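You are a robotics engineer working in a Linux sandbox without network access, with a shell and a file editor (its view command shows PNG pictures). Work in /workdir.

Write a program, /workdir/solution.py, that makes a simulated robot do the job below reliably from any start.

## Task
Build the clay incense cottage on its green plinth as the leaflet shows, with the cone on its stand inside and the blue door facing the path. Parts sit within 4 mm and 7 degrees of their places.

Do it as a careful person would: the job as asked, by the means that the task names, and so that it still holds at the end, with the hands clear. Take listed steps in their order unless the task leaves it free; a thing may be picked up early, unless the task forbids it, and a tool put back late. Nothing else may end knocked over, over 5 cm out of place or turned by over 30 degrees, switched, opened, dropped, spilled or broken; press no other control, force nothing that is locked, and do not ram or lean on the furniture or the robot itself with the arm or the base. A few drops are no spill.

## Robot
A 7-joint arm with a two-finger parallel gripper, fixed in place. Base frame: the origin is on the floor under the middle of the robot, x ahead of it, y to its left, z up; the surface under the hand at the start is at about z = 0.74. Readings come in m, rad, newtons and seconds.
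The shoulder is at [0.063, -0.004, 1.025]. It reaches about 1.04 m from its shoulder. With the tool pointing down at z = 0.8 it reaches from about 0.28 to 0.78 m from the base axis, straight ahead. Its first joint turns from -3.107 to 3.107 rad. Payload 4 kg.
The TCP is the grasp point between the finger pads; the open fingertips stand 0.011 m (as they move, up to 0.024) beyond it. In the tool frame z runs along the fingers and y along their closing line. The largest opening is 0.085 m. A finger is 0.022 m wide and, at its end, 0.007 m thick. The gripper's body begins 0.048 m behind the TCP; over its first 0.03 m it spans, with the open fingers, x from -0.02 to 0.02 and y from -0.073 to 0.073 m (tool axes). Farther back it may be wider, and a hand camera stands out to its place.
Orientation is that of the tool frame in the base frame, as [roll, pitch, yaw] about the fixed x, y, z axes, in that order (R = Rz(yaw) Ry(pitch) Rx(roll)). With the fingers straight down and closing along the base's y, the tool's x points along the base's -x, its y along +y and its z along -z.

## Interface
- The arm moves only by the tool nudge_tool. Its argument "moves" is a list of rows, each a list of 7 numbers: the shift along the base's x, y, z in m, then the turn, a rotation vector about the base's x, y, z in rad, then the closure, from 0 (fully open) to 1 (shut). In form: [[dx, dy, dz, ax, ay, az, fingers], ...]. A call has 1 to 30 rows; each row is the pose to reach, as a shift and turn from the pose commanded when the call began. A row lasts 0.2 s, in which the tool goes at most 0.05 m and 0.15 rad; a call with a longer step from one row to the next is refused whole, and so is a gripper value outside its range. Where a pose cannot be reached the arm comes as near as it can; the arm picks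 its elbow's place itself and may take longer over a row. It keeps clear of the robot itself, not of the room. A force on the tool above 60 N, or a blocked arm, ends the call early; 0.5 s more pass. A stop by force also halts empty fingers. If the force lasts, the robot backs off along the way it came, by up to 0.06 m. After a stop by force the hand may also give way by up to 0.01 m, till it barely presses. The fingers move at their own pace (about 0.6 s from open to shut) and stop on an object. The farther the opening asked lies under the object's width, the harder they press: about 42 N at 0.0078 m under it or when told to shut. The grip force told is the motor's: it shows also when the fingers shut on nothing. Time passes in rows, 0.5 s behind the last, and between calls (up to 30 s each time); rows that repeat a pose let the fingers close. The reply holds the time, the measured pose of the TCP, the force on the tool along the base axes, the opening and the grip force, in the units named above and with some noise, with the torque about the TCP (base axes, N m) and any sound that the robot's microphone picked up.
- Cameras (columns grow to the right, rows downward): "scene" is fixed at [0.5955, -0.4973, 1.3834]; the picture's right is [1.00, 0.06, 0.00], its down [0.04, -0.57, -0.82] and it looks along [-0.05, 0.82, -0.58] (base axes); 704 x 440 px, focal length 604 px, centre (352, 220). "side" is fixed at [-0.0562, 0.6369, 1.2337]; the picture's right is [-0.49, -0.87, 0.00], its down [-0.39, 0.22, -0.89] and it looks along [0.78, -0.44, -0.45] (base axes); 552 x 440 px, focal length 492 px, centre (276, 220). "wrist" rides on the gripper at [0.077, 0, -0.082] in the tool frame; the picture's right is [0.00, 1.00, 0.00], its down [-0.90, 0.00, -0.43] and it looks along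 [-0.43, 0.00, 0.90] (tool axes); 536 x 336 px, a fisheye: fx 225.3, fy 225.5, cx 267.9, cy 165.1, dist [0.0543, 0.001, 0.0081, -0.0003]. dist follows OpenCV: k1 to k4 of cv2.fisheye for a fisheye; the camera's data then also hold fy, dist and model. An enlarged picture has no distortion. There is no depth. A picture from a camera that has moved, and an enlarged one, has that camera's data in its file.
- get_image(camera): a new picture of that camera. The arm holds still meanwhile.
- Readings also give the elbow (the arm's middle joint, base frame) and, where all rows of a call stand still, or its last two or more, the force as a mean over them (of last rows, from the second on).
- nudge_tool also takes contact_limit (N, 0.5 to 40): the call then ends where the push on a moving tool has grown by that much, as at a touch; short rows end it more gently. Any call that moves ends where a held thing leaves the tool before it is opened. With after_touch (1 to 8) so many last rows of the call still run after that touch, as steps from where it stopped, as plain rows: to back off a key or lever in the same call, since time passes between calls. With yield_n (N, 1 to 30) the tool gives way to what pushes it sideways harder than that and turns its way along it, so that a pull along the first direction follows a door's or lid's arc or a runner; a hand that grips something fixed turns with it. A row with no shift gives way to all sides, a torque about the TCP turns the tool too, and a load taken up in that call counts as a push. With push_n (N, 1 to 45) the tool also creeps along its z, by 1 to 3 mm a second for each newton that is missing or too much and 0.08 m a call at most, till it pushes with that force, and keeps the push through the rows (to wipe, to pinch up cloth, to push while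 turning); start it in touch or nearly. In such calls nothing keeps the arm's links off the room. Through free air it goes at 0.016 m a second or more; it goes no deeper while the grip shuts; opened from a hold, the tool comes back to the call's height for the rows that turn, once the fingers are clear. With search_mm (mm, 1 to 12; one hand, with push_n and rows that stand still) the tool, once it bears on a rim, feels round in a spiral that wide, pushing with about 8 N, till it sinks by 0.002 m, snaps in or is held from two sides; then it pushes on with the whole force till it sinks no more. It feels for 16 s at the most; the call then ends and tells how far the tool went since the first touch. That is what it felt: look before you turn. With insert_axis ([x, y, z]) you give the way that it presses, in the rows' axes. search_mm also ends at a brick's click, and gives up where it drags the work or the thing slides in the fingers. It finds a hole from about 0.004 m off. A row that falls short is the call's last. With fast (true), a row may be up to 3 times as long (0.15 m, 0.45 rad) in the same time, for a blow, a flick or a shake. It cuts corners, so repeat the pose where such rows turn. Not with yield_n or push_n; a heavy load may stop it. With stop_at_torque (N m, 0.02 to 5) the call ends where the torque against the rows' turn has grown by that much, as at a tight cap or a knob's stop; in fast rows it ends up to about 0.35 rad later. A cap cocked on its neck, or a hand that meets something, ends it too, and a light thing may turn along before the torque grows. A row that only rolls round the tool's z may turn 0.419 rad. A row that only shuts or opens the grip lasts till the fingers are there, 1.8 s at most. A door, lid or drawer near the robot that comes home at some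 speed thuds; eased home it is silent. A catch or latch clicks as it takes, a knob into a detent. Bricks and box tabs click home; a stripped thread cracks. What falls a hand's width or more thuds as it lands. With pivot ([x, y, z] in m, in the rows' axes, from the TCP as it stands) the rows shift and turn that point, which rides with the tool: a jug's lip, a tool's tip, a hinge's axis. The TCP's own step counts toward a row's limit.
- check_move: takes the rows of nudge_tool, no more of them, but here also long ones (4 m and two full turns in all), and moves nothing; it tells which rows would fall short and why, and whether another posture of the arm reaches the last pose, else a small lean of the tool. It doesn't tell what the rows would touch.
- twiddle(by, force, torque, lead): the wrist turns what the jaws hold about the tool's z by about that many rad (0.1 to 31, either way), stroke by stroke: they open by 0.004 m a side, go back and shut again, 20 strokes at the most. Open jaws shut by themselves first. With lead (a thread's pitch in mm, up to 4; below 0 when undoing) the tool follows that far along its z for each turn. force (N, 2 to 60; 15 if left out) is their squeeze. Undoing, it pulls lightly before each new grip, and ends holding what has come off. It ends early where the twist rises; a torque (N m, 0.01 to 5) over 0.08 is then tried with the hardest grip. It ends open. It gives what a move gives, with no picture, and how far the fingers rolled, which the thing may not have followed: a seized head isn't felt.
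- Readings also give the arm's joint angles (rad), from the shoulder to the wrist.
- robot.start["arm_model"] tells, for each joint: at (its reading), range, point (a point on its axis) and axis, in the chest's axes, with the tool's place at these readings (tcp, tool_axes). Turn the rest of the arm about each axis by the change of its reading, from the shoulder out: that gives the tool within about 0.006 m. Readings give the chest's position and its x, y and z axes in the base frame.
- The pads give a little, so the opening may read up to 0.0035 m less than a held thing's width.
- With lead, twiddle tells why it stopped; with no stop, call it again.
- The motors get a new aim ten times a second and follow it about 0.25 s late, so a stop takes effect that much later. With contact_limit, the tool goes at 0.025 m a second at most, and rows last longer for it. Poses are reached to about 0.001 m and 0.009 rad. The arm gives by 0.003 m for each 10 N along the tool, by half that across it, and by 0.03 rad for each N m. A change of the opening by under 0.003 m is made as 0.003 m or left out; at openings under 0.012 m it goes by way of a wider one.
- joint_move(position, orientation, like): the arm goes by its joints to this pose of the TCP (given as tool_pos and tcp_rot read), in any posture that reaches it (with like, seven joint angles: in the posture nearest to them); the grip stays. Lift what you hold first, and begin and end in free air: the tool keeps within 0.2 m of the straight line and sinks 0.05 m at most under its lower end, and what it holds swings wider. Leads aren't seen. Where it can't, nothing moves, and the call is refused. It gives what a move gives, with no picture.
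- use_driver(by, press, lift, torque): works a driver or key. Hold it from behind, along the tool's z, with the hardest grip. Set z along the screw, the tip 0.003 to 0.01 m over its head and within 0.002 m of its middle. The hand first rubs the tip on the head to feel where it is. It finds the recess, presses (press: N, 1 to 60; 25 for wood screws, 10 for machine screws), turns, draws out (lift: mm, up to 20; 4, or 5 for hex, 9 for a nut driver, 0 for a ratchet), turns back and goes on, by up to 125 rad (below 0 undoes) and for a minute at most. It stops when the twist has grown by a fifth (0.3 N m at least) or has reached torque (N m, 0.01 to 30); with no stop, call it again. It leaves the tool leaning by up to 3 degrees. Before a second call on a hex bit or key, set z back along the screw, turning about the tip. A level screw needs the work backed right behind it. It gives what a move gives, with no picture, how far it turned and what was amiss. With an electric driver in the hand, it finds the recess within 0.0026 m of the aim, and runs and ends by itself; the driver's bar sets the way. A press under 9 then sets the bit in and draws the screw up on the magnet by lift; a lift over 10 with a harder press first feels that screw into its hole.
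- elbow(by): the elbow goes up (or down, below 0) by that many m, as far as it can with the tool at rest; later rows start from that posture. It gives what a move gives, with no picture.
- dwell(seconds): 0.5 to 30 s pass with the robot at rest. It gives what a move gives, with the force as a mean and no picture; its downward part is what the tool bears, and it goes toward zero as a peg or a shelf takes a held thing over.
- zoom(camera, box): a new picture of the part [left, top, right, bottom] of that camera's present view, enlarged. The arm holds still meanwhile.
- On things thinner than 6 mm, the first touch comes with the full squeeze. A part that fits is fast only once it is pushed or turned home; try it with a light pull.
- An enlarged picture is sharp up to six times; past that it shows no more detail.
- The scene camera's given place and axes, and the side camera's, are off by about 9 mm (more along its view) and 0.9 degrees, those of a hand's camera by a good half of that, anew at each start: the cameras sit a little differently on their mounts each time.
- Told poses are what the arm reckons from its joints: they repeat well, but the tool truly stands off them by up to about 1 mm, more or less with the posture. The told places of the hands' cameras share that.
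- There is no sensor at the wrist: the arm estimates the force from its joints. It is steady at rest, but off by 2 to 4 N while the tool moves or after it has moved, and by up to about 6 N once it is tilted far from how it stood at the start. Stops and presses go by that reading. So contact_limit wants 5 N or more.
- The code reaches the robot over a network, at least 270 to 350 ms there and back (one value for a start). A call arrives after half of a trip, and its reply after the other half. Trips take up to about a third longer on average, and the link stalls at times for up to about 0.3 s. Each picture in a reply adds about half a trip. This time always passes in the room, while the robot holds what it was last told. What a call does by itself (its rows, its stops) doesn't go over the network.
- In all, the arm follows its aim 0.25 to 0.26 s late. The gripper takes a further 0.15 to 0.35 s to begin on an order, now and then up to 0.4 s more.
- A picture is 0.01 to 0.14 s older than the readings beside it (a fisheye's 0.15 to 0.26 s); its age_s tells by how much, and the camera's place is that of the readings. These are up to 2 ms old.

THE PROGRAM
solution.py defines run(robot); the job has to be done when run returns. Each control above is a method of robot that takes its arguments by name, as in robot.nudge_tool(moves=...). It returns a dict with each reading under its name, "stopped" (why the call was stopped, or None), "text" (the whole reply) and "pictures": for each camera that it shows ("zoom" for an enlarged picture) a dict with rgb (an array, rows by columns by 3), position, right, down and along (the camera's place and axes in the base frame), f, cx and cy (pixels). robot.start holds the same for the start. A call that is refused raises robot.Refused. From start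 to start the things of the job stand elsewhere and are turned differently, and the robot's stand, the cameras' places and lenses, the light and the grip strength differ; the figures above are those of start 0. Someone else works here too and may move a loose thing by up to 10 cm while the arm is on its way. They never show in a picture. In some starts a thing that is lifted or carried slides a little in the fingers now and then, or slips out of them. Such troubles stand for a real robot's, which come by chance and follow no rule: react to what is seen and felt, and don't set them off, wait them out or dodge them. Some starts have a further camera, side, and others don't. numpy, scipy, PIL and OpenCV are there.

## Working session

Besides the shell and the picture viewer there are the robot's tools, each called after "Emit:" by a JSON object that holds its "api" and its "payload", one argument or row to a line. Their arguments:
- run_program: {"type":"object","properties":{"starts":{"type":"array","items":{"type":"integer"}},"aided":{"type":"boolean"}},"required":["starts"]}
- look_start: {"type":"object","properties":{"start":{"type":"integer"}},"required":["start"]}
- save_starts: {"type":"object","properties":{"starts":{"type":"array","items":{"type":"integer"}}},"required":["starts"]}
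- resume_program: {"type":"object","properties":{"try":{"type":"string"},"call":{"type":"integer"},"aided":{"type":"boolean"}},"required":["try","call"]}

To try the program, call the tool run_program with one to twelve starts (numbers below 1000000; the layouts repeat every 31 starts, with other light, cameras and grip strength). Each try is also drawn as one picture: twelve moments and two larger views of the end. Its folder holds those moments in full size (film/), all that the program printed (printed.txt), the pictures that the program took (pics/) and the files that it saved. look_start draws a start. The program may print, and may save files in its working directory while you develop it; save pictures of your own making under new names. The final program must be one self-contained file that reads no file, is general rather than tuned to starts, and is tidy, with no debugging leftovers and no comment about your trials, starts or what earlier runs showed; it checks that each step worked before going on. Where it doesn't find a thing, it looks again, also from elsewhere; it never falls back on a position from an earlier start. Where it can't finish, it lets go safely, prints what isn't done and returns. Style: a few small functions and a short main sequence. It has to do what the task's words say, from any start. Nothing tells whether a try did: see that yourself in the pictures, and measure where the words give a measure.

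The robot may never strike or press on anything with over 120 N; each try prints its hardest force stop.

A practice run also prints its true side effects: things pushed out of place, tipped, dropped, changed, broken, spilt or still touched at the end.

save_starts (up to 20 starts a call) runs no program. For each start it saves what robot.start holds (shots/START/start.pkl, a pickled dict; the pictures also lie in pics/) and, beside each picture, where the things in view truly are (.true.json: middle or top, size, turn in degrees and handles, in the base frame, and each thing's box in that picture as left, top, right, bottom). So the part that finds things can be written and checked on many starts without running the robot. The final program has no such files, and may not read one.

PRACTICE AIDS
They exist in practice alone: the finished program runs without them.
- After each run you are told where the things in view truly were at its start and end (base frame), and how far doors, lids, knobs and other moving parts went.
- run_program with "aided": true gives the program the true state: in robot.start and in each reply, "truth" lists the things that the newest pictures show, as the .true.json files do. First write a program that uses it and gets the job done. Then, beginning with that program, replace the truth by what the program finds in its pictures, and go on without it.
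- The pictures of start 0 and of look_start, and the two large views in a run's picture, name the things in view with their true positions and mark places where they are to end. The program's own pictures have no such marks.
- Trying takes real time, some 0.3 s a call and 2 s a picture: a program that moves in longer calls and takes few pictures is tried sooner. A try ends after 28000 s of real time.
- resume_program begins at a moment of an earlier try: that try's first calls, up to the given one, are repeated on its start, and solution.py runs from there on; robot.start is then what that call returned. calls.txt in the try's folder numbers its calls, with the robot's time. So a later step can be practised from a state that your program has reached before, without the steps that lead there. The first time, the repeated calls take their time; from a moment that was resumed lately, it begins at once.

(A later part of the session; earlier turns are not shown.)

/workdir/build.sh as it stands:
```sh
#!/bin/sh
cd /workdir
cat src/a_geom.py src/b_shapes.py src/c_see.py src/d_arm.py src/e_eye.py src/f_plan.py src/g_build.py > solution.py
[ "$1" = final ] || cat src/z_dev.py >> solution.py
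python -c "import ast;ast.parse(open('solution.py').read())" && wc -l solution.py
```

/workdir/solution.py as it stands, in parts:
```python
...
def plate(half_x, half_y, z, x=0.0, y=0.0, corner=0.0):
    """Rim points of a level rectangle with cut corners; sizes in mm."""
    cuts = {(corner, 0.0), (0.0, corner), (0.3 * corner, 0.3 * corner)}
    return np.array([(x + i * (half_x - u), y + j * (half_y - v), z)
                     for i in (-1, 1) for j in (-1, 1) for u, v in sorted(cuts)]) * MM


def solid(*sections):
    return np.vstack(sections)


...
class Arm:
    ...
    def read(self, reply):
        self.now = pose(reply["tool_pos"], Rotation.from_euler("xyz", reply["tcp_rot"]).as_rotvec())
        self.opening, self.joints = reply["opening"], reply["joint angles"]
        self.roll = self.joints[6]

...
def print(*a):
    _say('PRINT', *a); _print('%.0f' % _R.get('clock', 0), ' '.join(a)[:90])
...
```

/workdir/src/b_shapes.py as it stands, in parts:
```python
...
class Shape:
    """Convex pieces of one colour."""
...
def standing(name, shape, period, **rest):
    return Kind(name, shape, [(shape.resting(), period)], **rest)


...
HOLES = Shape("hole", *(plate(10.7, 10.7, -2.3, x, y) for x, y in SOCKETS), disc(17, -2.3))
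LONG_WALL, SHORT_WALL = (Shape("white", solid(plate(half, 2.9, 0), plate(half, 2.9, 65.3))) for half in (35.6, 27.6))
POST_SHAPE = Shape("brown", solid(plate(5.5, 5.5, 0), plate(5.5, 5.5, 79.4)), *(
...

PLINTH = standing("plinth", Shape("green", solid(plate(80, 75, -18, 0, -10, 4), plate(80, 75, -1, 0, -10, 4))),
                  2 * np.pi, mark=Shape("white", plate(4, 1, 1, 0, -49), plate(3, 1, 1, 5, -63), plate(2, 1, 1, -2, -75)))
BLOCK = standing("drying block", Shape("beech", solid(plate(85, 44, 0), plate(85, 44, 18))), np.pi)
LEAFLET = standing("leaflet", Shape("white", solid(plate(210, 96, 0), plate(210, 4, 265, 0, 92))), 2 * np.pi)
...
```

```bash
cd /workdir && cat src/c_see.py
```

```text
# ---------------------------------------------------------------- seeing
# Colours are told by log(R/G), log(B/G) and log brightness, each less that of the table's wood.
# A score is above 0 where a pixel has the colour.

COLOURS = {
    "hole": lambda red, blue, light: [-3 * light],
    "green": lambda red, blue, light: [4 * (-red - 0.22), 4 * (0.2 - blue)],
    "blue": lambda red, blue, light: [5 * (-red - 0.22), 5 * (blue - 0.33)],
    "purple": lambda red, blue, light: [4 * (red - 0.1), 4 * (blue - 0.3)],
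    "brown": lambda red, blue, light: [9 * (red - 0.13 + 0.1 * np.minimum(-0.25 - light, 0)),
                                       9 * (0.5 - red), 9 * (0.1 - blue), 9 * (blue + 0.35)],
    "orange": lambda red, blue, light: [5 * (red - 0.3), 5 * (-blue - 0.3 * red - 0.08)],
    "yellow": lambda red, blue, light: [5 * (0.4 - red), 5 * red, 5 * (-blue - 0.3)],
    "red": lambda red, blue, light: [5 * (red - 0.4), 5 * (blue + 0.4 * red - 0.03), 5 * (0.3 - blue)],
    "white": lambda red, blue, light: [12 * (0.7 * blue - 0.3 * red - 0.055), 12 * (0.4 - blue),
                                       12 * (red + 0.3), 12 * (0.05 - red), 2 * (light + 1.1)],
    "bright": lambda red, blue, light: [12 * (blue - 0.5 * abs(red + 0.1) + 0.25 * light - 0.16), 12 * (0.4 - blue)],
    "paper": lambda red, blue, light: [20 * (blue - 0.04), 20 * (0.17 - blue), 20 * (-red - 0.03), 5 * (light + 0.15)],
    "beech": lambda red, blue, light: [25 * (-blue - 0.04), 12 * (red + 0.1), 12 * (0.2 - red), 4 * (light + 0.6)],
}


def camera_pose(picture):
    axes = np.c_[picture["right"], picture["down"], picture["along"]]
    return pose(picture["position"], Rotation.from_matrix(axes).as_rotvec())


class View:
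    """A picture without distortion of the ball of some radius round a target."""

    def __init__(self, picture, eye, target, radius):
        self.eye, self.target, self.radius, self.told = eye, target, radius, camera_pose(picture)
        self.f, self.centre = picture["f"], np.array([picture["cx"], picture["cy"]]) - 0.5
        self.size = np.array(picture["rgb"].shape[1::-1])
        log = np.log(cv2.GaussianBlur(picture["rgb"].astype(np.float32), (0, 0), 1.0) + 8)
        self.tones = np.dstack([log[..., 0] - log[..., 1], log[..., 2] - log[..., 1], log.mean(2)])
        self.scores = {}

    @property
    def camera(self):
        return self.told @ self.eye.mount

    def score(self, colour):
        if colour not in self.scores:
            score = np.minimum.reduce(COLOURS[colour](*np.moveaxis(self.tones - self.eye.wood, 2, 0)))
            self.scores[colour] = score if colour == "hole" else np.clip(score, -1, 1)
        return self.scores[colour]

    def project(self, points):
        local = (points - self.camera[:3, 3]) @ self.camera[:3, :3]
        return local[..., :2] / np.maximum(local[..., 2:], 0.01) * self.f + self.centre

    def on_level(self, pixel, z):
        """Where the ray through a pixel meets the level z."""
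        ray = self.camera[:3, :3] @ np.r_[(pixel - self.centre) / self.f, 1]
        return self.camera[:3, 3] + ray * (z - self.camera[2, 3]) / min(ray[2], -0.01)

    def scale(self, points):
        """Pixels to the metre at these points."""
        return self.f / np.maximum((points - self.camera[:3, 3]) @ self.camera[:3, 2], 0.01)

    def shows(self, colour, points, beyond=0.0):
        """From 0 to 1, whether the picture has the colour at each point."""
        pixels = np.rint(self.project(points)).astype(int)
        within = np.clip(pixels, 0, self.size - 1)
        shown = np.clip(0.5 + self.score(colour)[within[..., 1], within[..., 0]], 0, 1)
        return np.where((pixels == within).all(-1), shown, beyond)


@dataclass(eq=False)
class Thing:
    kind: Kind
    place: np.ndarray
    match: float = 1.0

    @property
    def middle(self):
        return apply(self.place, self.kind.shape.middle)

    @property
    def stands(self):
        return self.place[2, 2] > 0.99

    @property
    def looks(self):
        """The shape that the camera is to look for."""
        return self.kind.top if self.kind.top and self.stands else self.kind.shape

    def distance(self, points):
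        local = apply(inverse(self.place), points)
        return min(outside_by(faces, local).min() for faces in self.kind.shape.faces)

    def is_like(self, other):
        """Whether both could be the same thing, seen twice."""
        return (self.kind.shape.colour == other.kind.shape.colour
                and min(self.distance(other.middle[None]), other.distance(self.middle[None])) < 14 * MM)


def distinct(things):
    """The best match of each group of like things."""
    kept = []
    for thing in sorted(things, key=lambda t: -t.match):
        if not any(thing.is_like(other) for other in kept):
            kept.append(thing)
    return kept


def grown(mask, by):
    return cv2.dilate(mask, np.ones((2 * by + 1, 2 * by + 1), np.uint8))


def patches(view, colour):
    """Masks of the patches of a colour round the view's target, but for those set in white."""
    scale = view.scale(view.target)
    mask = cv2.morphologyEx(np.uint8(view.score(colour) > 0), cv2.MORPH_OPEN, np.ones((3, 3), np.uint8))
    _, labels, stats, middles = cv2.connectedComponentsWithStats(mask)
    for i in 1 + np.flatnonzero(stats[1:, cv2.CC_STAT_AREA] > (9 * MM * scale) ** 2):
        off = norm(view.on_level(middles[i], view.target[2]) - view.target)
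        if off < 0.88 * view.radius and stats[i, 2:4].max() < 0.35 * scale:
            patch = np.uint8(labels == i)
            round_it = grown(patch, int(14 * MM * scale)) > grown(patch, int(3 * MM * scale))
            if (view.score("white")[round_it] > 0).sum() <= 0.5 * round_it.sum():
                yield patch


def overlay(view, patch, thing):
    """Shifts a thing till its silhouette covers the patch best; its match tells how well, up to 1."""
    pieces = [view.project(apply(thing.place, piece)) for piece in thing.looks.pieces]
    rim = int(6 * MM * view.scale(thing.middle)) + 1
    corner = np.floor(np.vstack(pieces).min(0)) - rim
    size = (np.vstack(pieces).max(0) - corner).astype(int) + rim + 2
    figure = np.zeros(size[::-1], np.uint8)
    for pixels in pieces:
        cv2.fillConvexPoly(figure, cv2.convexHull(np.int32((pixels - corner) * 8)), 1, shift=3)
    box = np.array(cv2.boundingRect(patch)).reshape(2, 2)
    play = np.maximum(box[1] - size + 2 * rim, 0) // 2 + rim
    first = box[0] + (box[1] - size) // 2 - play
    area = cv2.warpAffine(patch, np.c_[np.eye(2), -first], tuple((size + 2 * play).tolist()), flags=cv2.INTER_NEAREST)
    inside, near = (cv2.matchTemplate(area, m, cv2.TM_CCORR) for m in (figure, grown(figure, rim)))
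    _, match, _, best = cv2.minMaxLoc(inside / (figure.sum() + near - inside))
    anchor = apply(thing.place, thing.looks.middle)
    place = pose(view.on_level(view.project(anchor) + first + best - corner, anchor[2]) - anchor) @ thing.place
    if thing.kind.mark:
        match += 0.2 * view.shows(thing.kind.mark.colour, apply(place, thing.kind.mark.points)).mean()
    return Thing(thing.kind, place, match)


def guesses(view, patch, kind, rest, period):
    """A kind, resting in one way where the patch is, at each turn that looks different."""
    left, top, width, height = cv2.boundingRect(patch)
    level = apply(rest, Thing(kind, rest).looks.middle)[2]
    x, y, _ = view.on_level(np.array([left + width / 2, top + height / 2]), level)
    return [Thing(kind, upright(x, y, 0, yaw) @ rest) for yaw in angles(int(period / 0.13) + 1, period)]


def find_things(view, kinds, floor, colour=None):
    """For each patch in the view, each of the kinds that could make it, in each way of resting on the floor."""
    found, masks = [], cache(lambda name: list(patches(view, name)))
    for kind in kinds:
        for patch in masks(colour or (kind.top or kind.shape).colour):
            if 0.1 < np.sqrt(patch.sum()) / (2 * kind.shape.radius * view.scale(view.target)) < 1.1:
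                for rest, period in kind.rests:
                    tries = guesses(view, patch, kind, lifted(rest, floor), period)
                    found.append(max((overlay(view, patch, guess) for guess in tries), key=lambda t: t.match))
    return [thing for thing in found if thing.match > 0.55]


def sheets(view):
    """A score that is 1 within the outlines of large stretches of paper, print and all, and -1 elsewhere."""
    score = np.full(view.size[::-1], -1.0)
    mask = cv2.morphologyEx(np.uint8(view.score("paper") > 0.4), cv2.MORPH_OPEN, np.ones((3, 3), np.uint8))
    for rim in cv2.findContours(mask, cv2.RETR_EXTERNAL, cv2.CHAIN_APPROX_SIMPLE)[0]:
        if cv2.contourArea(rim) > (0.05 * view.scale(view.target)) ** 2:
            cv2.fillConvexPoly(score, cv2.convexHull(rim), 1.0)
    return score


def leaflet_match(views, spots, yaw, margin):
    """For a leaflet at each spot, the share of paper on its face less that before and beside it."""
    def paper(xs, zs, ahead=0):
        points = np.array([(x, 0.7 * z - 96 - ahead, z) for x in xs for z in zs]) * MM
        points = spots[:, None] + apply(upright(0, 0, 0, yaw), points)
        shown = np.array([view.shows("sheet", points, np.nan) for view in views])
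        return (np.nansum(shown, 0) / (np.isfinite(shown).sum(0) + 0.1)).mean(1)

    across = np.linspace(margin - 210, 210 - margin, 9)
    return (paper(across, (margin, 60, 120)) - paper(across, [0], margin)
            - paper((-210 - margin, 210 + margin), (margin, 30, 50)))


def find_leaflet(views):
    """The leaflet, sought in ever finer steps; None if the views don't show it."""
    for view in views:
        view.scores["sheet"] = sheets(view)
    spot = np.mean([view.target for view in views], 0)
    yaw = np.arctan2(spot[1], spot[0]) - np.pi / 2
    for reach, swing, count, margin in ((0.6, 1.1, 41, 25), (0.08, 0.12, 17, 12), (0.015, 0.03, 9, 6)):
        steps, yaws = np.linspace(-reach, reach, count), yaw + np.linspace(-swing, swing, count // 2 + 1)
        spots = np.array(list(product(steps, steps, [0]))) + spot
        matches = np.array([leaflet_match(views, spots, trial, margin) for trial in yaws])
        yaw, spot = yaws[matches.max(1).argmax()], spots[matches.max(0).argmax()]
    return Thing(LEAFLET, upright(*spot, yaw), matches.max()) if matches.max() > 0.3 else None


def outline(view, shape, place):
    """Points along a shape's outline in a view, in its own axes, and the outward normals in the picture."""
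    hulls = []
    for piece in shape.pieces:
        pixels = view.project(apply(place, piece))
        order = cv2.convexHull(pixels.astype(np.float32), returnPoints=False)[:, 0]
        side = np.roll(pixels[order], -1, 0) - pixels[order]
        length = np.maximum(norm(side, axis=1), 1e-6)
        hulls.append((piece[order], pixels[order], np.c_[side[:, 1], -side[:, 0]] / length[:, None], length))
    points, normals = [], []
    for corners, _, sides, length in hulls:
        ends = np.cumsum(length)
        along = np.arange(3, ends[-1], max(6, ends[-1] / 200))
        i = np.searchsorted(ends, along)
        ahead = corners[(i + 1) % len(ends)]
        points.append(ahead + (corners[i] - ahead) * ((ends[i] - along) / length[i])[:, None])
        normals.append(sides[i])
    points, normals = np.vstack(points), np.vstack(normals)
    outside = view.project(apply(place, points)) + 2 * normals
    keep = ((outside > 4) & (outside < view.size - 5)).all(1)
    for _, pixels, sides, _ in hulls:
        keep &= ((outside[:, None] - pixels) * sides).sum(2).max(1) > 0
    return points[keep], normals[keep]


def find_edges(view, shape, place, reach):
    """The picture's edges within reach of a shape's outline, and the share of it that has one."""
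    points, normals = outline(view, shape, place)
    span = min(reach * view.scale(apply(place, shape.middle)), 100)
    steps = np.arange(-span - 3, span + 3, 0.5)
    lines = view.project(apply(place, points))[:, None] + normals[:, None] * steps[:, None]
    profile = map_coordinates(view.score(shape.colour), (lines[..., 1], lines[..., 0]), order=1, mode="nearest")
    drop = -10 * gaussian_filter1d(profile, 2, axis=1, order=1, mode="nearest")
    best = (drop * (1 - 0.3 * (steps / steps[0]) ** 2)).argmax(1)
    rows = np.arange(len(best))
    good = (drop[rows, best] > 0.4) & (abs(steps[best]) <= span + 0.5)
    return points[good], lines[rows, best][good], normals[good], good.sum() / (len(good) + 1)


def misfit(view, place, edges):
    """How far, in m, the edges lie from the outline."""
    world = apply(place, edges[0])
    return ((view.project(world) - edges[1]) * edges[2]).sum(1) / view.scale(world)


def slack(x=0, y=0, z=0, roll=0, pitch=0, yaw=0):
    """How far a pose may be off, in mm and degrees."""
    return np.r_[np.array([x, y, z]) * MM, np.radians([roll, pitch, yaw])]


FLAT, FREE = slack(20, 20, yaw=20), slack(20, 20, 20, 20, 20, 20)


def fit(views, shape, place, freedom=FLAT, reaches=(4, 2, 1, 0.8)):
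    """Moves a shape onto its edges in the views. Gives its pose and the share of its outline that is met."""
    middle = apply(place, shape.middle)
    centred = pose(-middle) @ place

    def moved(x):
        return pose(middle + x[:3] * freedom[:3], x[3:] * freedom[3:]) @ centred

    def errors(x, found, reach):
        off = np.concatenate([misfit(view, moved(x), edges) for view, edges in zip(views, found)]) / (0.2 * reach * MM)
        return np.r_[np.sign(off) * np.sqrt(np.log1p(off ** 2)), x]

    step = np.zeros(6)
    for reach in reaches:
        found = [find_edges(view, shape, moved(step), reach * MM) for view in views]
        step = least_squares(errors, step, args=(found, reach), max_nfev=15).x
    return moved(step), np.mean([find_edges(view, shape, moved(step), 0.6 * MM)[3] for view in views])
```

```bash
cd /workdir && cat src/d_arm.py src/e_eye.py
```

```text
# ---------------------------------------------------------------- the table and what stands on it

class Bench:
    """The things seen so far. Those built in are kept in the plinth's axes."""

    def __init__(self):
        self.table = 0.74
        self.plinth = self.leaflet = None
        self.loose, self.built = [], []
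        self.cleared = []  # spots of the table that parts have been taken from
        self.lost = []     # where a part has just been lost

    def on_plinth(self, thing):
        return Thing(thing.kind, self.plinth.place @ thing.place)

    def screens(self):
        return [self.on_plinth(thing) for thing in self.built] + [self.leaflet] * bool(self.leaflet)

    def obstacles(self, but=None):
        things = [thing for thing in self.screens() + self.loose if not (but and thing.is_like(but))]
        return [thing for thing in things if thing.kind is not PLINTH] + [self.plinth] if self.plinth else things

    def like(self, kind, near=None):
        """The loose things that could be of this kind, the likeliest first."""
        things = [thing for thing in self.loose if thing.kind.shape.colour == kind.shape.colour]
        if near is None:
            return sorted(things, key=lambda thing: (thing.kind is not kind, -thing.match))
        return sorted((thing for thing in things if norm((thing.middle - near)[:2]) < 0.14),
                      key=lambda thing: (thing.kind is not kind, norm((thing.middle - near)[:2])))

    def in_sight(self, view, thing):
        line = np.linspace(thing.middle, view.camera[:3, 3], 60)
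        return all(screen.distance(line) > 5 * MM for screen in self.screens())

    def is_gone(self, view, thing):
        inner = apply(thing.place, 0.7 * thing.looks.points + 0.3 * thing.looks.middle)
        return self.in_sight(view, thing) and view.shows(thing.looks.colour, inner, 1.0).mean() < 0.2

    def update(self, views):
        """Notes the loose things that the views show and forgets those that have gone."""
        found = [thing for view in views for thing in distinct(find_things(view, LOOSE, self.table))
                 if self.in_sight(view, thing)]
        self.loose = distinct(found) + [thing for thing in self.loose if not any(map(thing.is_like, found))
                                        and not any(self.is_gone(view, thing) for view in views)]


def clearance(points, things):
    """How far the points keep from the things, up to 30 mm."""
    least = 30 * MM
    for thing in things:
        near = points[norm(points - thing.middle, axis=1) < thing.kind.shape.radius + least]
        least = min(least, thing.distance(near)) if len(near) else least
    return least


# ---------------------------------------------------------------- moving

FULL_OPENING = 0.085
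PLAY = 0.014       # the fingers open this much wider than a part
SLIDE = 0.04       # a held part may hang this much lower than it was gripped
DOWN = pose(turn=(np.pi, 0, 0))


def fingertip(opening):
    """How far the fingertips stand beyond the TCP."""
    return np.sqrt(0.0575 ** 2 - (opening / 2 - 0.0055) ** 2) - 0.033


def struts(*sections):
    """Points all through the hull of these sections."""
    ends = np.array(list(combinations(solid(*sections), 2)))
    points = np.vstack(np.linspace(ends[:, 0], ends[:, 1], 9))
    return points[np.unique(np.rint(points / (4 * MM)), axis=0, return_index=True)[1]]


@cache
def hand_points(opening):
    """The fingers, the gripper's body, the wrist and its camera, in tool axes."""
    half, tip = opening / MM / 2, fingertip(opening) / MM
    pieces = [(plate(20, 43, -48), plate(37.5, 43, -65), plate(37.5, 43, -140)),
              (plate(47, 47, -140, corner=27), plate(47, 47, -300, corner=27)),
              (plate(22, 20, -73, 82), plate(22, 20, -117, 82)),
              (plate(25, 47, -140, 60), plate(25, 47, -170, 60)),
              (plate(14, 18, -62, -50), plate(14, 18, -114, -50))]
    for side in (-1, 1):
        pad, joint = side * (half + 4), plate(16, 8, tip - 48, 0, side * (half + 24))
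        pieces += [(plate(11, 4, tip, 0, pad), plate(11, 4, tip - 37, 0, pad)),
                   (plate(13.5, 4, tip - 18, 0, pad), joint),
                   (joint, plate(20, 25, -68, 0, side * 43), plate(20, 25, -85, 0, side * 43))]
    return np.vstack([struts(*piece) for piece in pieces])


def hand_pose(point, yaw, lean=0.0):
    """Tool pointing down with its camera toward yaw; a lean tips the fingers that way."""
    return upright(*point, yaw) @ pose(turn=(0, -lean, 0)) @ DOWN


def split(tool):
    """A tool pose as its tilt from straight down (a rotation vector) and its yaw."""
    axis = np.array([tool[1, 2], -tool[0, 2], 0])
    tilt = axis / max(norm(axis), 1e-9) * np.arccos(np.clip(-tool[2, 2], -1, 1))
    level = pose(turn=-tilt) @ tool
    return tilt, np.arctan2(level[1, 0], level[0, 0])


def between(start, goal, step):
    """Poses along the straight way to goal, at most a step apart."""
    shift, turn = goal[:3, 3] - start[:3, 3], turn_between(start, goal)
    count = int(max(norm(shift) / step, norm(turn) / 0.13)) + 1
    return [pose(start[:3, 3] + shift * t, turn * t) @ pose(-start[:3, 3]) @ start
            for t in np.linspace(0, 1, count + 1)[1:]]


class Arm:
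    """Absolute moves, clear of the things on the bench, on top of the robot's relative ones."""

    def __init__(self, robot, bench):
        self.robot, self.bench = robot, bench
        model = robot.start["arm_model"]
        joints = np.array(model["point"])
        self.shoulder = np.array(robot.start["chest position"]) + [*joints[0, :2], joints[1, 2]]
        self.hand_length = norm(joints[5] - model["tcp"])
        self.upper, self.lower = norm(joints[[3, 5]] - joints[[1, 3]], axis=1)
        self.bend_limit = model["range"][5][1] - 0.05
        self.asked_opening = FULL_OPENING
        self.held = self.source = None  # the part in the hand, in tool axes, and as it was found
        self.read(robot.start)
        self.aim = self.now

    def read(self, reply):
        self.now = pose(reply["tool_pos"], Rotation.from_euler("xyz", reply["tcp_rot"]).as_rotvec())
        self.opening, self.joints = reply["opening"], reply["joint angles"]
        self.roll = self.joints[6]

    def bearing(self, point):
        return np.arctan2(point[1] - self.shoulder[1], point[0] - self.shoulder[0])

    def wrist(self, tool):
        return tool[:3, 3] - self.hand_length * tool[:3, 2]

    def twist(self, tool):
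        """Roughly what the last joint reads at this pose."""
        return wrap(split(tool)[1] - self.bearing(self.wrist(tool)))

    def overreach(self, tool):
        """Above 0 where the elbow would have to be straight or the wrist bent to its end; in m."""
        wrist = self.wrist(tool) - self.shoulder
        distance = norm(wrist)
        cosine = (self.lower ** 2 + distance ** 2 - self.upper ** 2) / (2 * self.lower * distance)
        slope = np.arcsin(wrist[2] / distance) - np.arccos(np.clip(cosine, -1, 1))
        forearm = np.r_[np.cos(slope) * wrist[:2] / norm(wrist[:2]), np.sin(slope)]
        bend = np.arccos(np.clip(forearm @ tool[:3, 2], -1, 1))
        return max(distance - self.upper - self.lower + 7 * MM, 0.1 * (bend - self.bend_limit))

    def in_reach(self, tool, pivot=None):
        """The pose, tipped outward about the pivot as little as brings it within reach."""
        pivot = tool[:3, 3] if pivot is None else pivot
        bearing = self.bearing(pivot)
        for _ in range(60):
            beyond = self.overreach(tool)
            if beyond <= 0:
                break
            turn = (beyond + MM) * np.array([np.sin(bearing), -np.cos(bearing), 0])
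            tool = pose(pivot, turn) @ pose(-pivot) @ tool
        return tool

    def holding(self, place, height):
        """The tool's pose that holds the part this high over a place."""
        place = lifted(place, height)
        return self.in_reach(place @ inverse(self.held.place), place[:3, 3])

    def is_free(self, tool, things):
        """Whether the hand and what it holds pass well over the standing parts and clear of these things."""
        points = apply(tool, hand_points(round(self.opening, 2)))
        if self.held:
            load = apply(tool @ self.held.place, self.held.kind.shape.points)
            points = np.vstack([points, load, load - (SLIDE - 15 * MM) * UP])
        return points[:, 2].min() > self.bench.table + 0.1 and clearance(points, things) > 20 * MM

    def follow(self, way, step=0.045, **options):
        """Goes through the poses. Tells whether a touch ended the move; any other stop is trouble."""
        rows = [row for start, goal in zip([self.aim] + way, way) for row in between(start, goal, step)]
        closure = float(np.clip(1 - self.asked_opening / FULL_OPENING, 0, 1))
        for first in range(0, len(rows), 30):
            batch = rows[first:first + 30]
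            reply = self.robot.nudge_tool(moves=[
                [*(row[:3, 3] - self.aim[:3, 3]).tolist(), *turn_between(self.aim, row).tolist(), closure]
                for row in batch], **options)
            self.read(reply)
            stopped = reply["stopped"] or "out of reach" in reply["text"]
            self.aim = self.now if stopped else batch[-1]
            if self.held and (self.opening < 2.5 * MM or "left the tool" in str(stopped)):
                self.bench.lost, self.held = [self.now[:3, 3]], None
                raise Trouble("it slipped out of the fingers")
            if "as much as was asked" in str(stopped):
                return True
            if stopped:
                raise Trouble(reply["stopped"] or "a pose was out of reach")
        return False

    def settle(self, goal):
        """Comes to rest at a pose nearby, as exactly as the joints allow."""
        for _ in range(4):
            self.follow([goal, goal], step=10 * MM)
            if norm(self.now[:2, 3] - goal[:2, 3]) < 0.5 * MM:
                return
            self.aim = self.now

    def set_opening(self, opening):
        self.asked_opening = opening
        self.follow([self.aim])

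    def let_go(self):
        self.held = None
        self.set_opening(min(self.opening + PLAY, FULL_OPENING))

    def crossing(self, goal, height):
        """Poses from over the tool to over goal, at least this high, that never wind the wrist past its end."""
        (tilt0, yaw0), (tilt1, yaw1) = split(self.aim), split(goal)
        swing = self.twist(goal) - self.roll - wrap(self.twist(self.aim) - self.roll)
        swing += wrap(self.bearing(goal[:3, 3]) - self.bearing(self.aim[:3, 3]))
        swing += wrap(yaw1 - yaw0 - swing)
        first, last = (np.maximum(tool[:3, 3], [-np.inf, -np.inf, height]) for tool in (self.aim, goal))
        count = int(max(norm(last - first) / 0.038, (abs(swing) + norm(tilt1 - tilt0)) / 0.115)) + 1
        for t in np.linspace(0, 1, count + 1):
            yield self.in_reach(pose(first + (last - first) * t, tilt0 + (tilt1 - tilt0) * t)
                                @ hand_pose((0, 0, 0), yaw0 + swing * t))

    def travel(self, goal):
        """Goes up as far as the way is free, across, and down to goal."""
        self.square_up()
        things = self.bench.obstacles()
        for height in np.arange(min(self.aim[2, 3], goal[2, 3]), 1.25, 0.01):
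            if all(self.is_free(tool, things) for tool in self.crossing(goal, height)):
                way = list(self.crossing(goal, height))
                way = between(self.aim, way[0], 0.03) + way[1:] + between(way[-1], goal, 0.03)
                return self.follow([self.in_reach(tool) for tool in way] + [goal])
        raise Trouble("there is no free way for the hand")

    def square_up(self):
        """Takes the arm back to its plain posture, high over the table, if it has wound itself up."""
        bearing = self.bearing(self.now[:3, 3])
        if abs(wrap(self.joints[0] - bearing)) < 1.2 and self.joints[5] > -0.3 and abs(self.roll) < 3.05:
            return
        height = self.bench.table + 0.44
        tool = self.in_reach(upright(0, 0, 0, bearing) @ hand_pose((0.45, 0, height), 0, 0.2))
        with suppress(Trouble):
            self.follow([self.in_reach(lifted(self.aim, max(height - self.aim[2, 3], 0)))])
        with suppress(self.robot.Refused):
            self.read(self.robot.joint_move(position=tool[:3, 3].tolist(), like=[bearing, 0.2, 0, 1.3, 0, 1.5, 0],
                                            orientation=Rotation.from_matrix(tool[:3, :3]).as_euler("xyz").tolist()))
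            self.aim = self.now


# ---------------------------------------------------------------- the wrist camera

class Eye:
    """Takes enlarged wrist pictures, corrected for how the camera sits on its mount."""

    def __init__(self, robot, arm):
        self.robot, self.arm = robot, arm
        self.lens = robot.start["pictures"]["wrist"]
        self.told = inverse(arm.now) @ camera_pose(self.lens)
        self.mount = np.eye(4)
        self.wood = np.array([0.16, -0.25, 4.9])
        self.swing = 0.0  # turns the looks, to see past a shadow or a neighbour

    def shoot(self, target, radius):
        """A view of the ball of this radius round the target."""
        local = apply(inverse(self.arm.now @ self.told @ self.mount), target)
        angle = np.arctan2(norm(local[:2]), local[2])
        middle = local[:2] / (norm(local[:2]) + 1e-9) * angle * (1 + self.lens["dist"][0] * angle ** 2)
        middle = middle * self.lens["f"] + [self.lens["cx"], self.lens["cy"]]
        half = self.lens["f"] * np.arctan(radius / norm(local))
        size = np.array(self.lens["rgb"].shape[1::-1])
        box = np.r_[np.clip(middle - half, 0, size - 20), np.clip(middle + half, 20, size)]
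        return View(self.robot.zoom(camera="wrist", box=box.tolist())["pictures"]["zoom"], self, target, radius)

    def look(self, target, radius, yaw=None, height=None, lean=0.0, aside=0.0):
        """Brings the camera over the target, as near the height as is free, and shoots."""
        yaw = self.arm.bearing(target) + self.swing if yaw is None else yaw
        height = height or max(3 * radius, 0.13)
        tool = hand_pose((0, 0, 0), yaw, max(lean, np.arctan(radius / height) - 0.33))
        tool[:3, 3] = target + aside * tool[:3, 1] - tool[:3, :3] @ (self.told @ self.mount)[:3, 3]
        things = self.arm.bench.obstacles()
        goals = (self.arm.in_reach(lifted(tool, h), target) for h in np.arange(height, 0.55, 0.01))
        goal = next((goal for goal in goals if self.arm.is_free(goal, things)), None)
        if goal is None:
            raise Trouble("there is no free place to look from")
        self.arm.travel(goal)
        self.arm.follow([goal])
        return self.shoot(target, radius)

    def learn_wood(self, views):
        tones = np.vstack([view.tones[::6, ::6].reshape(-1, 3) for view in views])
        for _ in range(3):
            self.wood = np.median(tones[(abs(tones - self.wood) < [0.06, 0.06, 0.3]).all(1)], 0)

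    def calibrate(self, plinth):
        """Finds the mount's error from five looks at the plinth, and gives the plinth's true place."""
        bearing, side = self.arm.bearing(plinth.middle), np.copysign(1.6, self.arm.roll)
        views = [self.look(plinth.middle, 0.12, bearing + twist, height, lean) for twist, height, lean in
                 ((side, 0.22, 0), (0, 0.21, 0), (0, 0.23, 0.55), (0, 0.36, 0.3), (-side, 0.22, 0))]
        guessed = [distinct(find_things(view, [PLINTH], self.arm.bench.table)) for view in views]
        if not all(guessed):
            raise Trouble("the plinth is not where it was seen")
        seen = [fit([view], HOLES, guess[0].place, slack(20, 20, 20, yaw=20), (8, 5, 3, 1.5))[0]
                for view, guess in zip(views, guessed)]

        def place(x):
            self.mount = pose(x[:3], x[3:6])
            return seen[1] @ upright(*x[6:])

        def errors(x, found, reach):
            frame = place(x)
            return np.concatenate([misfit(view, frame, edges) / (0.2 * reach * MM)
                                   for view, edges in zip(views, found)] + [x[:6] / 0.01])

        x, frames = np.zeros(10), seen
        for reach in (1.5, 1.5, 1, 0.8):
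            found = [find_edges(view, HOLES, frame, reach * MM) for view, frame in zip(views, frames)]
            x = least_squares(errors, x, args=(found, reach), loss="soft_l1", x_scale=MM).x
            frames = [place(x)] * len(views)
        if np.sort([find_edges(view, HOLES, frames[0], 0.7 * MM)[3] for view in views])[0] < 0.6:
            self.mount = np.eye(4)
            raise Trouble("the looks at the plinth do not agree")
        return Thing(PLINTH, frames[0])
```

```bash
cd /workdir && cat src/f_plan.py
```

```text
# ---------------------------------------------------------------- choosing a grip

HOVER = 30 * MM  # the hand pauses this far over a grip


@dataclass
class Plan:
    grip: Grip
    tool: np.ndarray  # in the part's axes
    seat: np.ndarray


def grip_pose(part, grip, spin, lean, floor):
    """The tool's pose for a grip, raised to keep the fingertips off the floor; None if it then misses the part."""
    pads, tip = grip.tip + 11 * MM * abs(np.sin(lean)) + 10 * MM * np.cos(lean), fingertip(grip.width)
    tool = part.place @ hand_pose((0, 0, pads), spin, lean) @ pose((0, 0, 10 * MM - tip), (0, 0, grip.roll))
    rise = max(floor + MM - apply(tool, plate(11, grip.width / MM / 2 + 8, tip / MM))[:, 2].min(), 0)
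    return lifted(tool, rise) if rise < 16 * MM and tool[2, 2] < -0.6 else None


def awkwardness(arm, tool, rise, tipping):
    """What it costs to work at this pose and straight over it; infinite where the arm can't."""
    beyond, cramped = max(arm.overreach(lifted(tool, rise)), 0), norm((arm.wrist(tool) - arm.shoulder)[:2]) < 0.26
    if cramped or beyond > tipping or abs(arm.twist(tool)) > 2.4 or tool[2, 2] > -0.6:
        return np.inf
    return np.arccos(-tool[2, 2].clip(-1, 1)) ** 2 + 0.02 * abs(arm.twist(tool)) + 15 * beyond


def tightness(tool, grip, things, table):
    """What it costs to bring the open hand down to this pose; infinite where it would touch."""
    points = apply(tool, hand_points(grip.width + PLAY))
    gap = clearance(np.vstack([points + rise * UP for rise in (0, 0.015, HOVER)]), things)
    return 50 * max(12 * MM - gap, 0) if min(gap, points[:, 2].min() - table + 2 * MM) > 2 * MM else np.inf


def plan_grip(arm, part, grips, seats, sink=0.0):
    """The easiest grip that takes the part from where it rests to one of the seats, or None."""
    things, table = arm.bench.obstacles(part), arm.bench.table
    lowest = apply(part.place, part.kind.shape.points)[:, 2].min()
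    floor = lowest + 2 * MM if lowest > table + 10 * MM else table
    tipping = 0.04 if sink > 0.05 else 0.0
    options = []
    for grip in grips:
        for spin, lean in product(grip.spins, np.arange(grip.lean, 1.65, 0.1)):
            pick = grip_pose(part, grip, spin, lean, floor)
            cost = np.inf if pick is None else awkwardness(arm, pick, HOVER, tipping / 2)
            for seat in seats if cost < np.inf else ():
                put = seat @ inverse(part.place) @ pick
                options.append((cost + awkwardness(arm, put, sink + 10 * MM, tipping),
                                Plan(grip, inverse(part.place) @ pick, seat), (pick, put)))
    best, least, costs = None, np.inf, {}
    for cost, plan, tools in sorted(options, key=lambda option: option[0]):
        if cost >= least:
            break
        for tool in tools:
            key = tuple(tool.round(3).flat)
            if cost < least and key not in costs:
                costs[key] = tightness(tool, plan.grip, things, table)
            cost += costs.get(key, np.inf)
        if cost < least:
            best, least = plan, cost
    return best
```

```bash
cd /workdir && cat src/g_build.py
```

```text
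# ---------------------------------------------------------------- finding the parts

def survey(eye, turn=0.0):
    """Views of all of the table within reach, from well over the leaflet."""
    shoulder, views = eye.arm.shoulder, []
    for reach, bearings in ((0.40, (80, 45, 10, -25)), (0.64, (-35, -10, 15, 40, 65)), (0.84, (55, 35, 15, -5, -25))):
        for bearing in np.radians(bearings) + turn:
            spot = [shoulder[0] + reach * np.cos(bearing), shoulder[1] + reach * np.sin(bearing), eye.arm.bench.table]
            views.append(eye.look(np.array(spot), 0.25, height=0.44))
    return views


def take_stock(eye, bench, attempt):
    """Finds the leaflet, the plinth and the parts, and learns the camera's errors on the way."""
    views = survey(eye, 0.1 * attempt)
    eye.learn_wood(views)
    bench.leaflet, bench.loose = find_leaflet(views), []
    bench.update(views)
    plinths = bench.like(PLINTH)
    if not plinths or not bench.leaflet:
        raise Trouble("the plinth or the leaflet is not to be seen")
    bench.plinth = eye.calibrate(plinths[0])
    bench.table = bench.plinth.place[2, 3] + PLINTH.shape.points[:, 2].min()
    bench.leaflet, bench.loose = find_leaflet(views) or bench.leaflet, []
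    bench.update(views)


def look_round(eye, point):
    return eye.look(np.r_[point[:2], eye.arm.bench.table], 0.2, height=0.34)


def look_at(eye, thing, yaw=None, margin=8 * MM, **where):
    return eye.look(apply(thing.place, thing.looks.middle), thing.looks.radius + margin, yaw, **where)


def measured(view, thing, freedom=FLAT, shape=None, least=0.55):
    """The thing where its edges are in the view, or None if too few of them are there."""
    place, share = fit([view], shape or thing.looks, thing.place, freedom)
    return Thing(thing.kind, place, share) if share > least else None


def best(things):
    return max(filter(None, things), key=lambda thing: thing.match, default=None)


def readings(view, guess, kind, floor):
    """The ways in which a part of this kind could rest on the floor to look like what is at the guess."""
    return [thing for thing in find_things(view, [kind], floor, kind.shape.colour) if thing.is_like(guess)]


def seen_all_round(eye, view, guess, kind):
    """The part, which may have fallen or rest on something, as two more looks from the sides show it; or None."""
    starts = [thing for rise in (0, 0.015, 0.03) for thing in readings(view, guess, kind, eye.arm.bench.table + rise)]
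    if not starts:
        return None
    views = [view] + [look_at(eye, starts[0], margin=30 * MM, aside=aside) for aside in (0.08, -0.08)]
    part = best(Thing(kind, *fit(views, kind.shape, start.place, FREE, (10, 6, 4, 2, 1, 0.8))) for start in starts)
    return part if part.match > 0.5 else None


def inspect(eye, guess, kind):
    """The part of this kind that a close look finds at the guess, or None."""
    view = look_at(eye, guess, margin=25 * MM)
    part = best(measured(view, thing) for thing in readings(view, guess, kind, eye.arm.bench.table))
    if not part or part.match < 0.85:
        part = best([part, seen_all_round(eye, view, guess, kind)])
    if part and kind is POST and part.place[:2, 2] @ part.middle[:2] > 0.1:
        part.place = part.place @ pose(2 * kind.shape.middle, (0, np.pi, 0))  # either end of a post can be its foot
    if part and kind.mark:
        yaw = eye.arm.bearing(part.middle)
        yaw += wrap(np.arctan2(part.place[1, 0], part.place[0, 0]) - yaw, np.pi)
        view = eye.look(part.middle, 0.05, yaw, 0.18, aside=0.09) if part.stands else view
        if view.shows(kind.mark.colour, apply(part.place, kind.mark.points)).mean() < 0.3:
            return None
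    return part


def loose_parts(eye, bench, kind):
    """Yields the loose parts of a kind, each freshly seen; when none is left, it looks all over the table again."""
    for far_and_wide in (False, True):
        if far_and_wide:
            bench.update(survey(eye, 0.15 * eye.swing))
        spots, bench.lost, tried = bench.lost + [known.middle for known in bench.like(kind)], [], []
        for spot in spots:
            bench.update([look_round(eye, spot)])
            for guess in bench.like(kind, spot):
                if not any(map(guess.is_like, tried)):
                    tried.append(guess)
                    yield from filter(None, [inspect(eye, guess, kind)])


# ---------------------------------------------------------------- handling the parts

PECKS = sorted(product(np.arange(-5, 6) * 0.8 * MM, repeat=2), key=lambda p: np.hypot(p[0] / 1.9, p[1]))[:35]
PECKS.insert(1, (0.0, 7 * MM))  # sure to meet the rim, which tells whether the part has slid in the fingers


def pick_up(eye, arm, part, plan):
    """Grips the part, after a last look from over it and one from just above the grip."""
    arm.asked_opening = plan.grip.width + PLAY
    part = measured(look_at(eye, part, split(part.place @ plan.tool)[1]), part)
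    if not part:
        raise Trouble("it has been moved")
    tool = part.place @ plan.tool
    hover = arm.in_reach(pose(HOVER * (UP - tool[2, 1] * tool[:3, 1])) @ tool)
    arm.travel(hover)
    arm.settle(hover)
    seen = measured(eye.shoot(part.middle, part.kind.shape.radius + 10 * MM), part, FLAT, part.kind.shape, 0.3)
    if not seen or norm(seen.middle - part.middle) > 5 * MM:
        raise Trouble("it has been moved")
    if arm.follow([arm.in_reach(tool)], 4 * MM, contact_limit=8) and arm.now[2, 3] > tool[2, 3] + 3 * MM:
        raise Trouble("something is in the fingers' way")
    arm.set_opening(0.0)
    if not -5 * MM < arm.opening - plan.grip.width < 3 * MM or arm.opening < 2.5 * MM:
        arm.let_go()
        raise Trouble("the fingers did not close on it")
    place = inverse(plan.tool)
    place[[0, 2], 3] = (inverse(arm.now) @ part.place)[[0, 2], 3]
    arm.held, arm.source = Thing(part.kind, place), part
    arm.bench.loose = [thing for thing in arm.bench.loose if not thing.is_like(part)]
    arm.bench.cleared += [part.middle] * (not part.kind.mark)


def lower(arm, place, rim):
    """Lowers the held part onto a place, slowest at the height of its rim, and gives the height at which it bears."""
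    def height():
        return (arm.now @ arm.held.place)[2, 3] - place[2, 3]

    def descend(force):
        heights = np.arange(height() - MM, -11 * MM, -1.5 * MM)
        heights = heights[(np.minimum(abs(heights - rim), abs(heights)) < 4 * MM) | (np.arange(len(heights)) % 3 == 2)]
        arm.follow([arm.holding(place, h) for h in heights], contact_limit=force)

    if not arm.follow([arm.holding(place, rim + 6 * MM)], 4 * MM, contact_limit=6):
        arm.settle(arm.holding(place, rim + 6 * MM))
        descend(6)
    if 3 * MM < height() < rim - 2.5 * MM:
        descend(10)
    return height()


def insert(arm, seat, grip):
    """Stands the held part in its seat, feeling round for the way in."""
    sink, slide = arm.held.kind.sink, 0.0
    arm.travel(arm.holding(seat, sink + SLIDE))
    foot = upright(*seat[:3, 3], split(arm.aim)[1])
    for x, y in PECKS:
        swing = -x / grip.tip if slide else 0.0  # a part that has slid may hang askew from the fingertips
        spot = foot @ pose((x, y, 0), (0, swing, 0)) @ inverse(foot) @ seat
        arm.follow([arm.holding(spot, sink + SLIDE)])
        height = lower(arm, spot, sink + slide)
        if height < min(sink / 2, SLIDE):
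            return
        arm.follow([arm.holding(spot, sink + SLIDE)], 10 * MM)
        if sink < SLIDE and abs(height - sink) > 2.5 * MM:
            raise Trouble("it has slid in the fingers")
        if not slide and height > sink + 4 * MM:
            slide = height - sink
    raise Trouble("it does not go into its seat")


def put_back(arm):
    """Sets the held part down where it was taken from."""
    arm.travel(arm.holding(arm.source.place, 15 * MM + SLIDE))
    lower(arm, arm.source.place, 0.0)
    arm.let_go()
    arm.bench.loose.append(arm.source)


def withdraw(arm):
    """Sets down what the hand still holds and takes the hand up, clear of everything."""
    with suppress(Trouble, arm.robot.Refused):
        if arm.held:
            put_back(arm)
    with suppress(Trouble, arm.robot.Refused):
        if arm.held:
            arm.follow([lifted(arm.aim, arm.bench.table - arm.aim[2, 3])], 4 * MM, contact_limit=6)
            arm.let_go()
        arm.follow([arm.in_reach(lifted(arm.aim, max(arm.bench.table + 0.33 - arm.aim[2, 3], 0)))])


# ---------------------------------------------------------------- the cottage

def leaflet_steps():
    """Each part where it belongs, in the plinth's axes, with the things that its seat is found by."""
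    def at(kind, x, y, z, yaw=0.0):
        return Thing(kind, upright(x * MM, y * MM, z * MM, yaw))

    holes = [at(Kind("hole", Shape("hole", rim), []), 0, 0, 0) for rim in HOLES.pieces]
    stand, roof, posts = at(STAND, 0, 0, -12), at(ROOF, 0, 0, 60), [at(POST, x, y, -12) for x, y in SOCKETS]
    return [(stand, holes[4:]), (at(CONE, 0, 0, 7), [stand]), *((post, [hole]) for post, hole in zip(posts, holes)),
            (at(ROUND_WALL, 0, 34, 0), posts[1::2]), (at(SQUARE_WALL, -42, 0, 0, np.pi / 2), posts[:2]),
            (at(SQUARE_WALL, 42, 0, 0, np.pi / 2), posts[2:]), (at(DOOR_WALL, 0, -34, 0), posts[::2]),
            (roof, posts[::3]), (at(CHIMNEY, 0, 0, 130), [roof])]


def find_plinth(eye, bench):
    """Looks whether the plinth has been moved, and where to."""
    view = look_round(eye, bench.plinth.middle)
    guesses = [bench.plinth] + find_things(view, [PLINTH], bench.table)
    seen = best(measured(view, guess, least=0.3) for guess in guesses)
    if seen and norm(seen.middle - bench.plinth.middle) > 4 * MM:
        bench.plinth = measured(look_at(eye, seen), seen, least=0.3) or seen
    bench.update([view])


def offset_of(eye, thing, yaw, most):
    """How far a thing on the plinth stands from where it is thought to be; it is trouble if that is too far."""
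    for turn in (0.0, -np.copysign(0.7, eye.arm.roll)):
        seen = measured(look_at(eye, thing, yaw + turn), thing, slack(20, 20, yaw=5))
        if seen and norm(seen.middle - thing.middle) < most:
            return seen.middle - thing.middle
    eye.arm.bench.lost = [thing.middle]
    raise Trouble(f"the {thing.kind.name} is not in its place")


def roomy_spots(arm, part):
    """The three spots of the table, between those known to bear things, with the most room at an easy reach."""
    bench = arm.bench
    ends = np.array(list(combinations([part.middle, bench.plinth.middle] + bench.cleared, 2)))
    spots = np.vstack(np.linspace(ends[:, 0], ends[:, 1], 7)) * [1, 1, 0] + (bench.table + 10 * MM) * UP
    spots = np.unique(spots.round(2), axis=0)
    others = bench.obstacles(part)
    room = np.array([min(thing.distance(spot[None]) for thing in others) for spot in spots]) - part.kind.shape.radius
    ease = np.minimum(room, 0.07) - 0.2 * abs(norm((spots - arm.shoulder)[:, :2], axis=1) - 0.6)
    return [spots[i, :2] for i in np.argsort(-ease)[:3] if room[i] > 15 * MM]


def plan_handier(arm, part):
    """A plan to stand a part on a roomy spot, or else to lay it there so that it can be stood up next."""
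    kind, grips = part.kind, part.kind.grips[1:]
    spots = [upright(*spot, arm.bench.table, turn) for spot, turn in product(roomy_spots(arm, part), angles(12))]
    stand_up = partial(plan_grip, arm, grips=grips, seats=[spot @ kind.shape.resting() for spot in spots])
    lying = (spot @ kind.rests[-1][0] for spot in spots)
    return stand_up(part) or plan_grip(arm, part, grips, [place for place in lying if stand_up(Thing(kind, place))])


def fetch(eye, arm, bench, target):
    """Takes up a part for this place, and gives the plan by which it is held."""
    kind = target.kind
    seats = [bench.plinth.place @ target.place @ upright(0, 0, 0, turn) for turn in angles(kind.turns)]
    for part in loose_parts(eye, bench, kind):
        if part.place[2, 2] > 0.7 and (plan := plan_grip(arm, part, kind.grips[:1], seats, kind.sink)):
            pick_up(eye, arm, part, plan)
            return plan
        if plan := plan_handier(arm, part):
            pick_up(eye, arm, part, plan)
            arm.source = Thing(kind, plan.seat)
            put_back(arm)
            raise Trouble("it had to be set down in a handier way first")
    raise Trouble("none is to be seen where the hand can take it")


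def build_in(eye, arm, bench, target, guides, attempt):
    """Fetches a part, puts it in its seat and checks that it stands there."""
    eye.swing = 0.3 * attempt * (-1) ** attempt
    if arm.held:
        put_back(arm)
    if attempt:
        find_plinth(eye, bench)
    plan = fetch(eye, arm, bench, target)
    yaw = split(plan.seat @ plan.tool)[1]
    shift = pose(np.mean([offset_of(eye, bench.on_plinth(guide), yaw, 8 * MM) for guide in guides], 0))
    insert(arm, shift @ plan.seat, plan.grip)
    arm.let_go()
    bench.plinth.place = shift @ bench.plinth.place
    bench.loose.append(bench.on_plinth(target))
    offset_of(eye, bench.loose[-1], yaw, 3 * MM)
    bench.loose.pop()
    bench.built.append(target)


def persist(robot, what, step, times):
    """Repeats a step till it works."""
    for attempt in range(times):
        try:
            return step(attempt)
        except (Trouble, robot.Refused, ValueError, cv2.error) as trouble:
            print(f"{what}: {trouble}")
    raise Trouble(f"{what} failed {times} times")


def run(robot):
    bench = Bench()
    arm = Arm(robot, bench)
    eye = Eye(robot, arm)
    steps = leaflet_steps()
    try:
        persist(robot, "looking over the table", partial(take_stock, eye, bench), 3)
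        for target, guides in steps:
            persist(robot, target.kind.name, partial(build_in, eye, arm, bench, target, guides), 8)
        print("The cottage is built.")
    except Trouble as trouble:
        print(f"Stopped, as {trouble}. Not built in:", ", ".join(t.kind.name for t, _ in steps[len(bench.built):]))
    withdraw(arm)
```

```bash
cd /workdir && cp -r src old/v5 && python - <<'E'
p='src/b_shapes.py'
s=open(p).read()
a='''PLINTH = standing("plinth", Shape("green", solid(plate(80, 75, -18, 0, -10, 4), plate(80, 75, -1, 0, -10, 4))),
                  2 * np.pi, mark=Shape("white", plate(4, 1, 1, 0, -49), plate(3, 1, 1, 5, -63), plate(2, 1, 1, -2, -75)))
'''
b='''PLINTH = standing("plinth", Shape("green", solid(plate(80, 75, -18, 0, -10, 4), plate(80, 75, -1, 0, -10, 4))),
                  2 * np.pi, mark=PATH)
'''
assert a in s
s=s.replace(a,b)
a='''LONG_WALL, SHORT_WALL ='''
b='''PATH = Shape("white", plate(4, 1, 1, 0, -49), plate(3, 1, 1, 5, -63), plate(2, 1, 1, -2, -75))
LONG_WALL, SHORT_WALL ='''
s=s.replace(a,b,1)
open(p,'w').write(s)
E
./build.sh final && awk 'length>120' solution.py; python -m pyflakes solution.py 2>&1 | head; python - <<'E'
import ast,re
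src=open('/workdir/solution.py').read()
t=ast.parse(src)
names=[n.name for n in ast.walk(t) if isinstance(n,(ast.FunctionDef,ast.ClassDef))]
names+=[x.id for n in t.body if isinstance(n,ast.Assign) for tt in n.targets for x in ast.walk(tt) if isinstance(x,ast.Name)]
names+=[a.asname or a.name for n in t.body if isinstance(n,(ast.Import,ast.ImportFrom)) for a in n.names]
for n in names:
    if len(re.findall(r'\b'+n+r'\b',src))<2: print('unused',n)
E
grep -n "open(\|truth\|pickle\|imwrite\|_DROPS\|savez" solution.py; cd /workdir && python -c "import solution"; tail -5 solution.py
```

```text
1143 solution.py
python3.13: No module named pyflakes
unused run
            persist(robot, target.kind.name, partial(build_in, eye, arm, bench, target, guides), 8)
        print("The cottage is built.")
    except Trouble as trouble:
        print(f"Stopped, as {trouble}. Not built in:", ", ".join(t.kind.name for t, _ in steps[len(bench.built):]))
    withdraw(arm)
```

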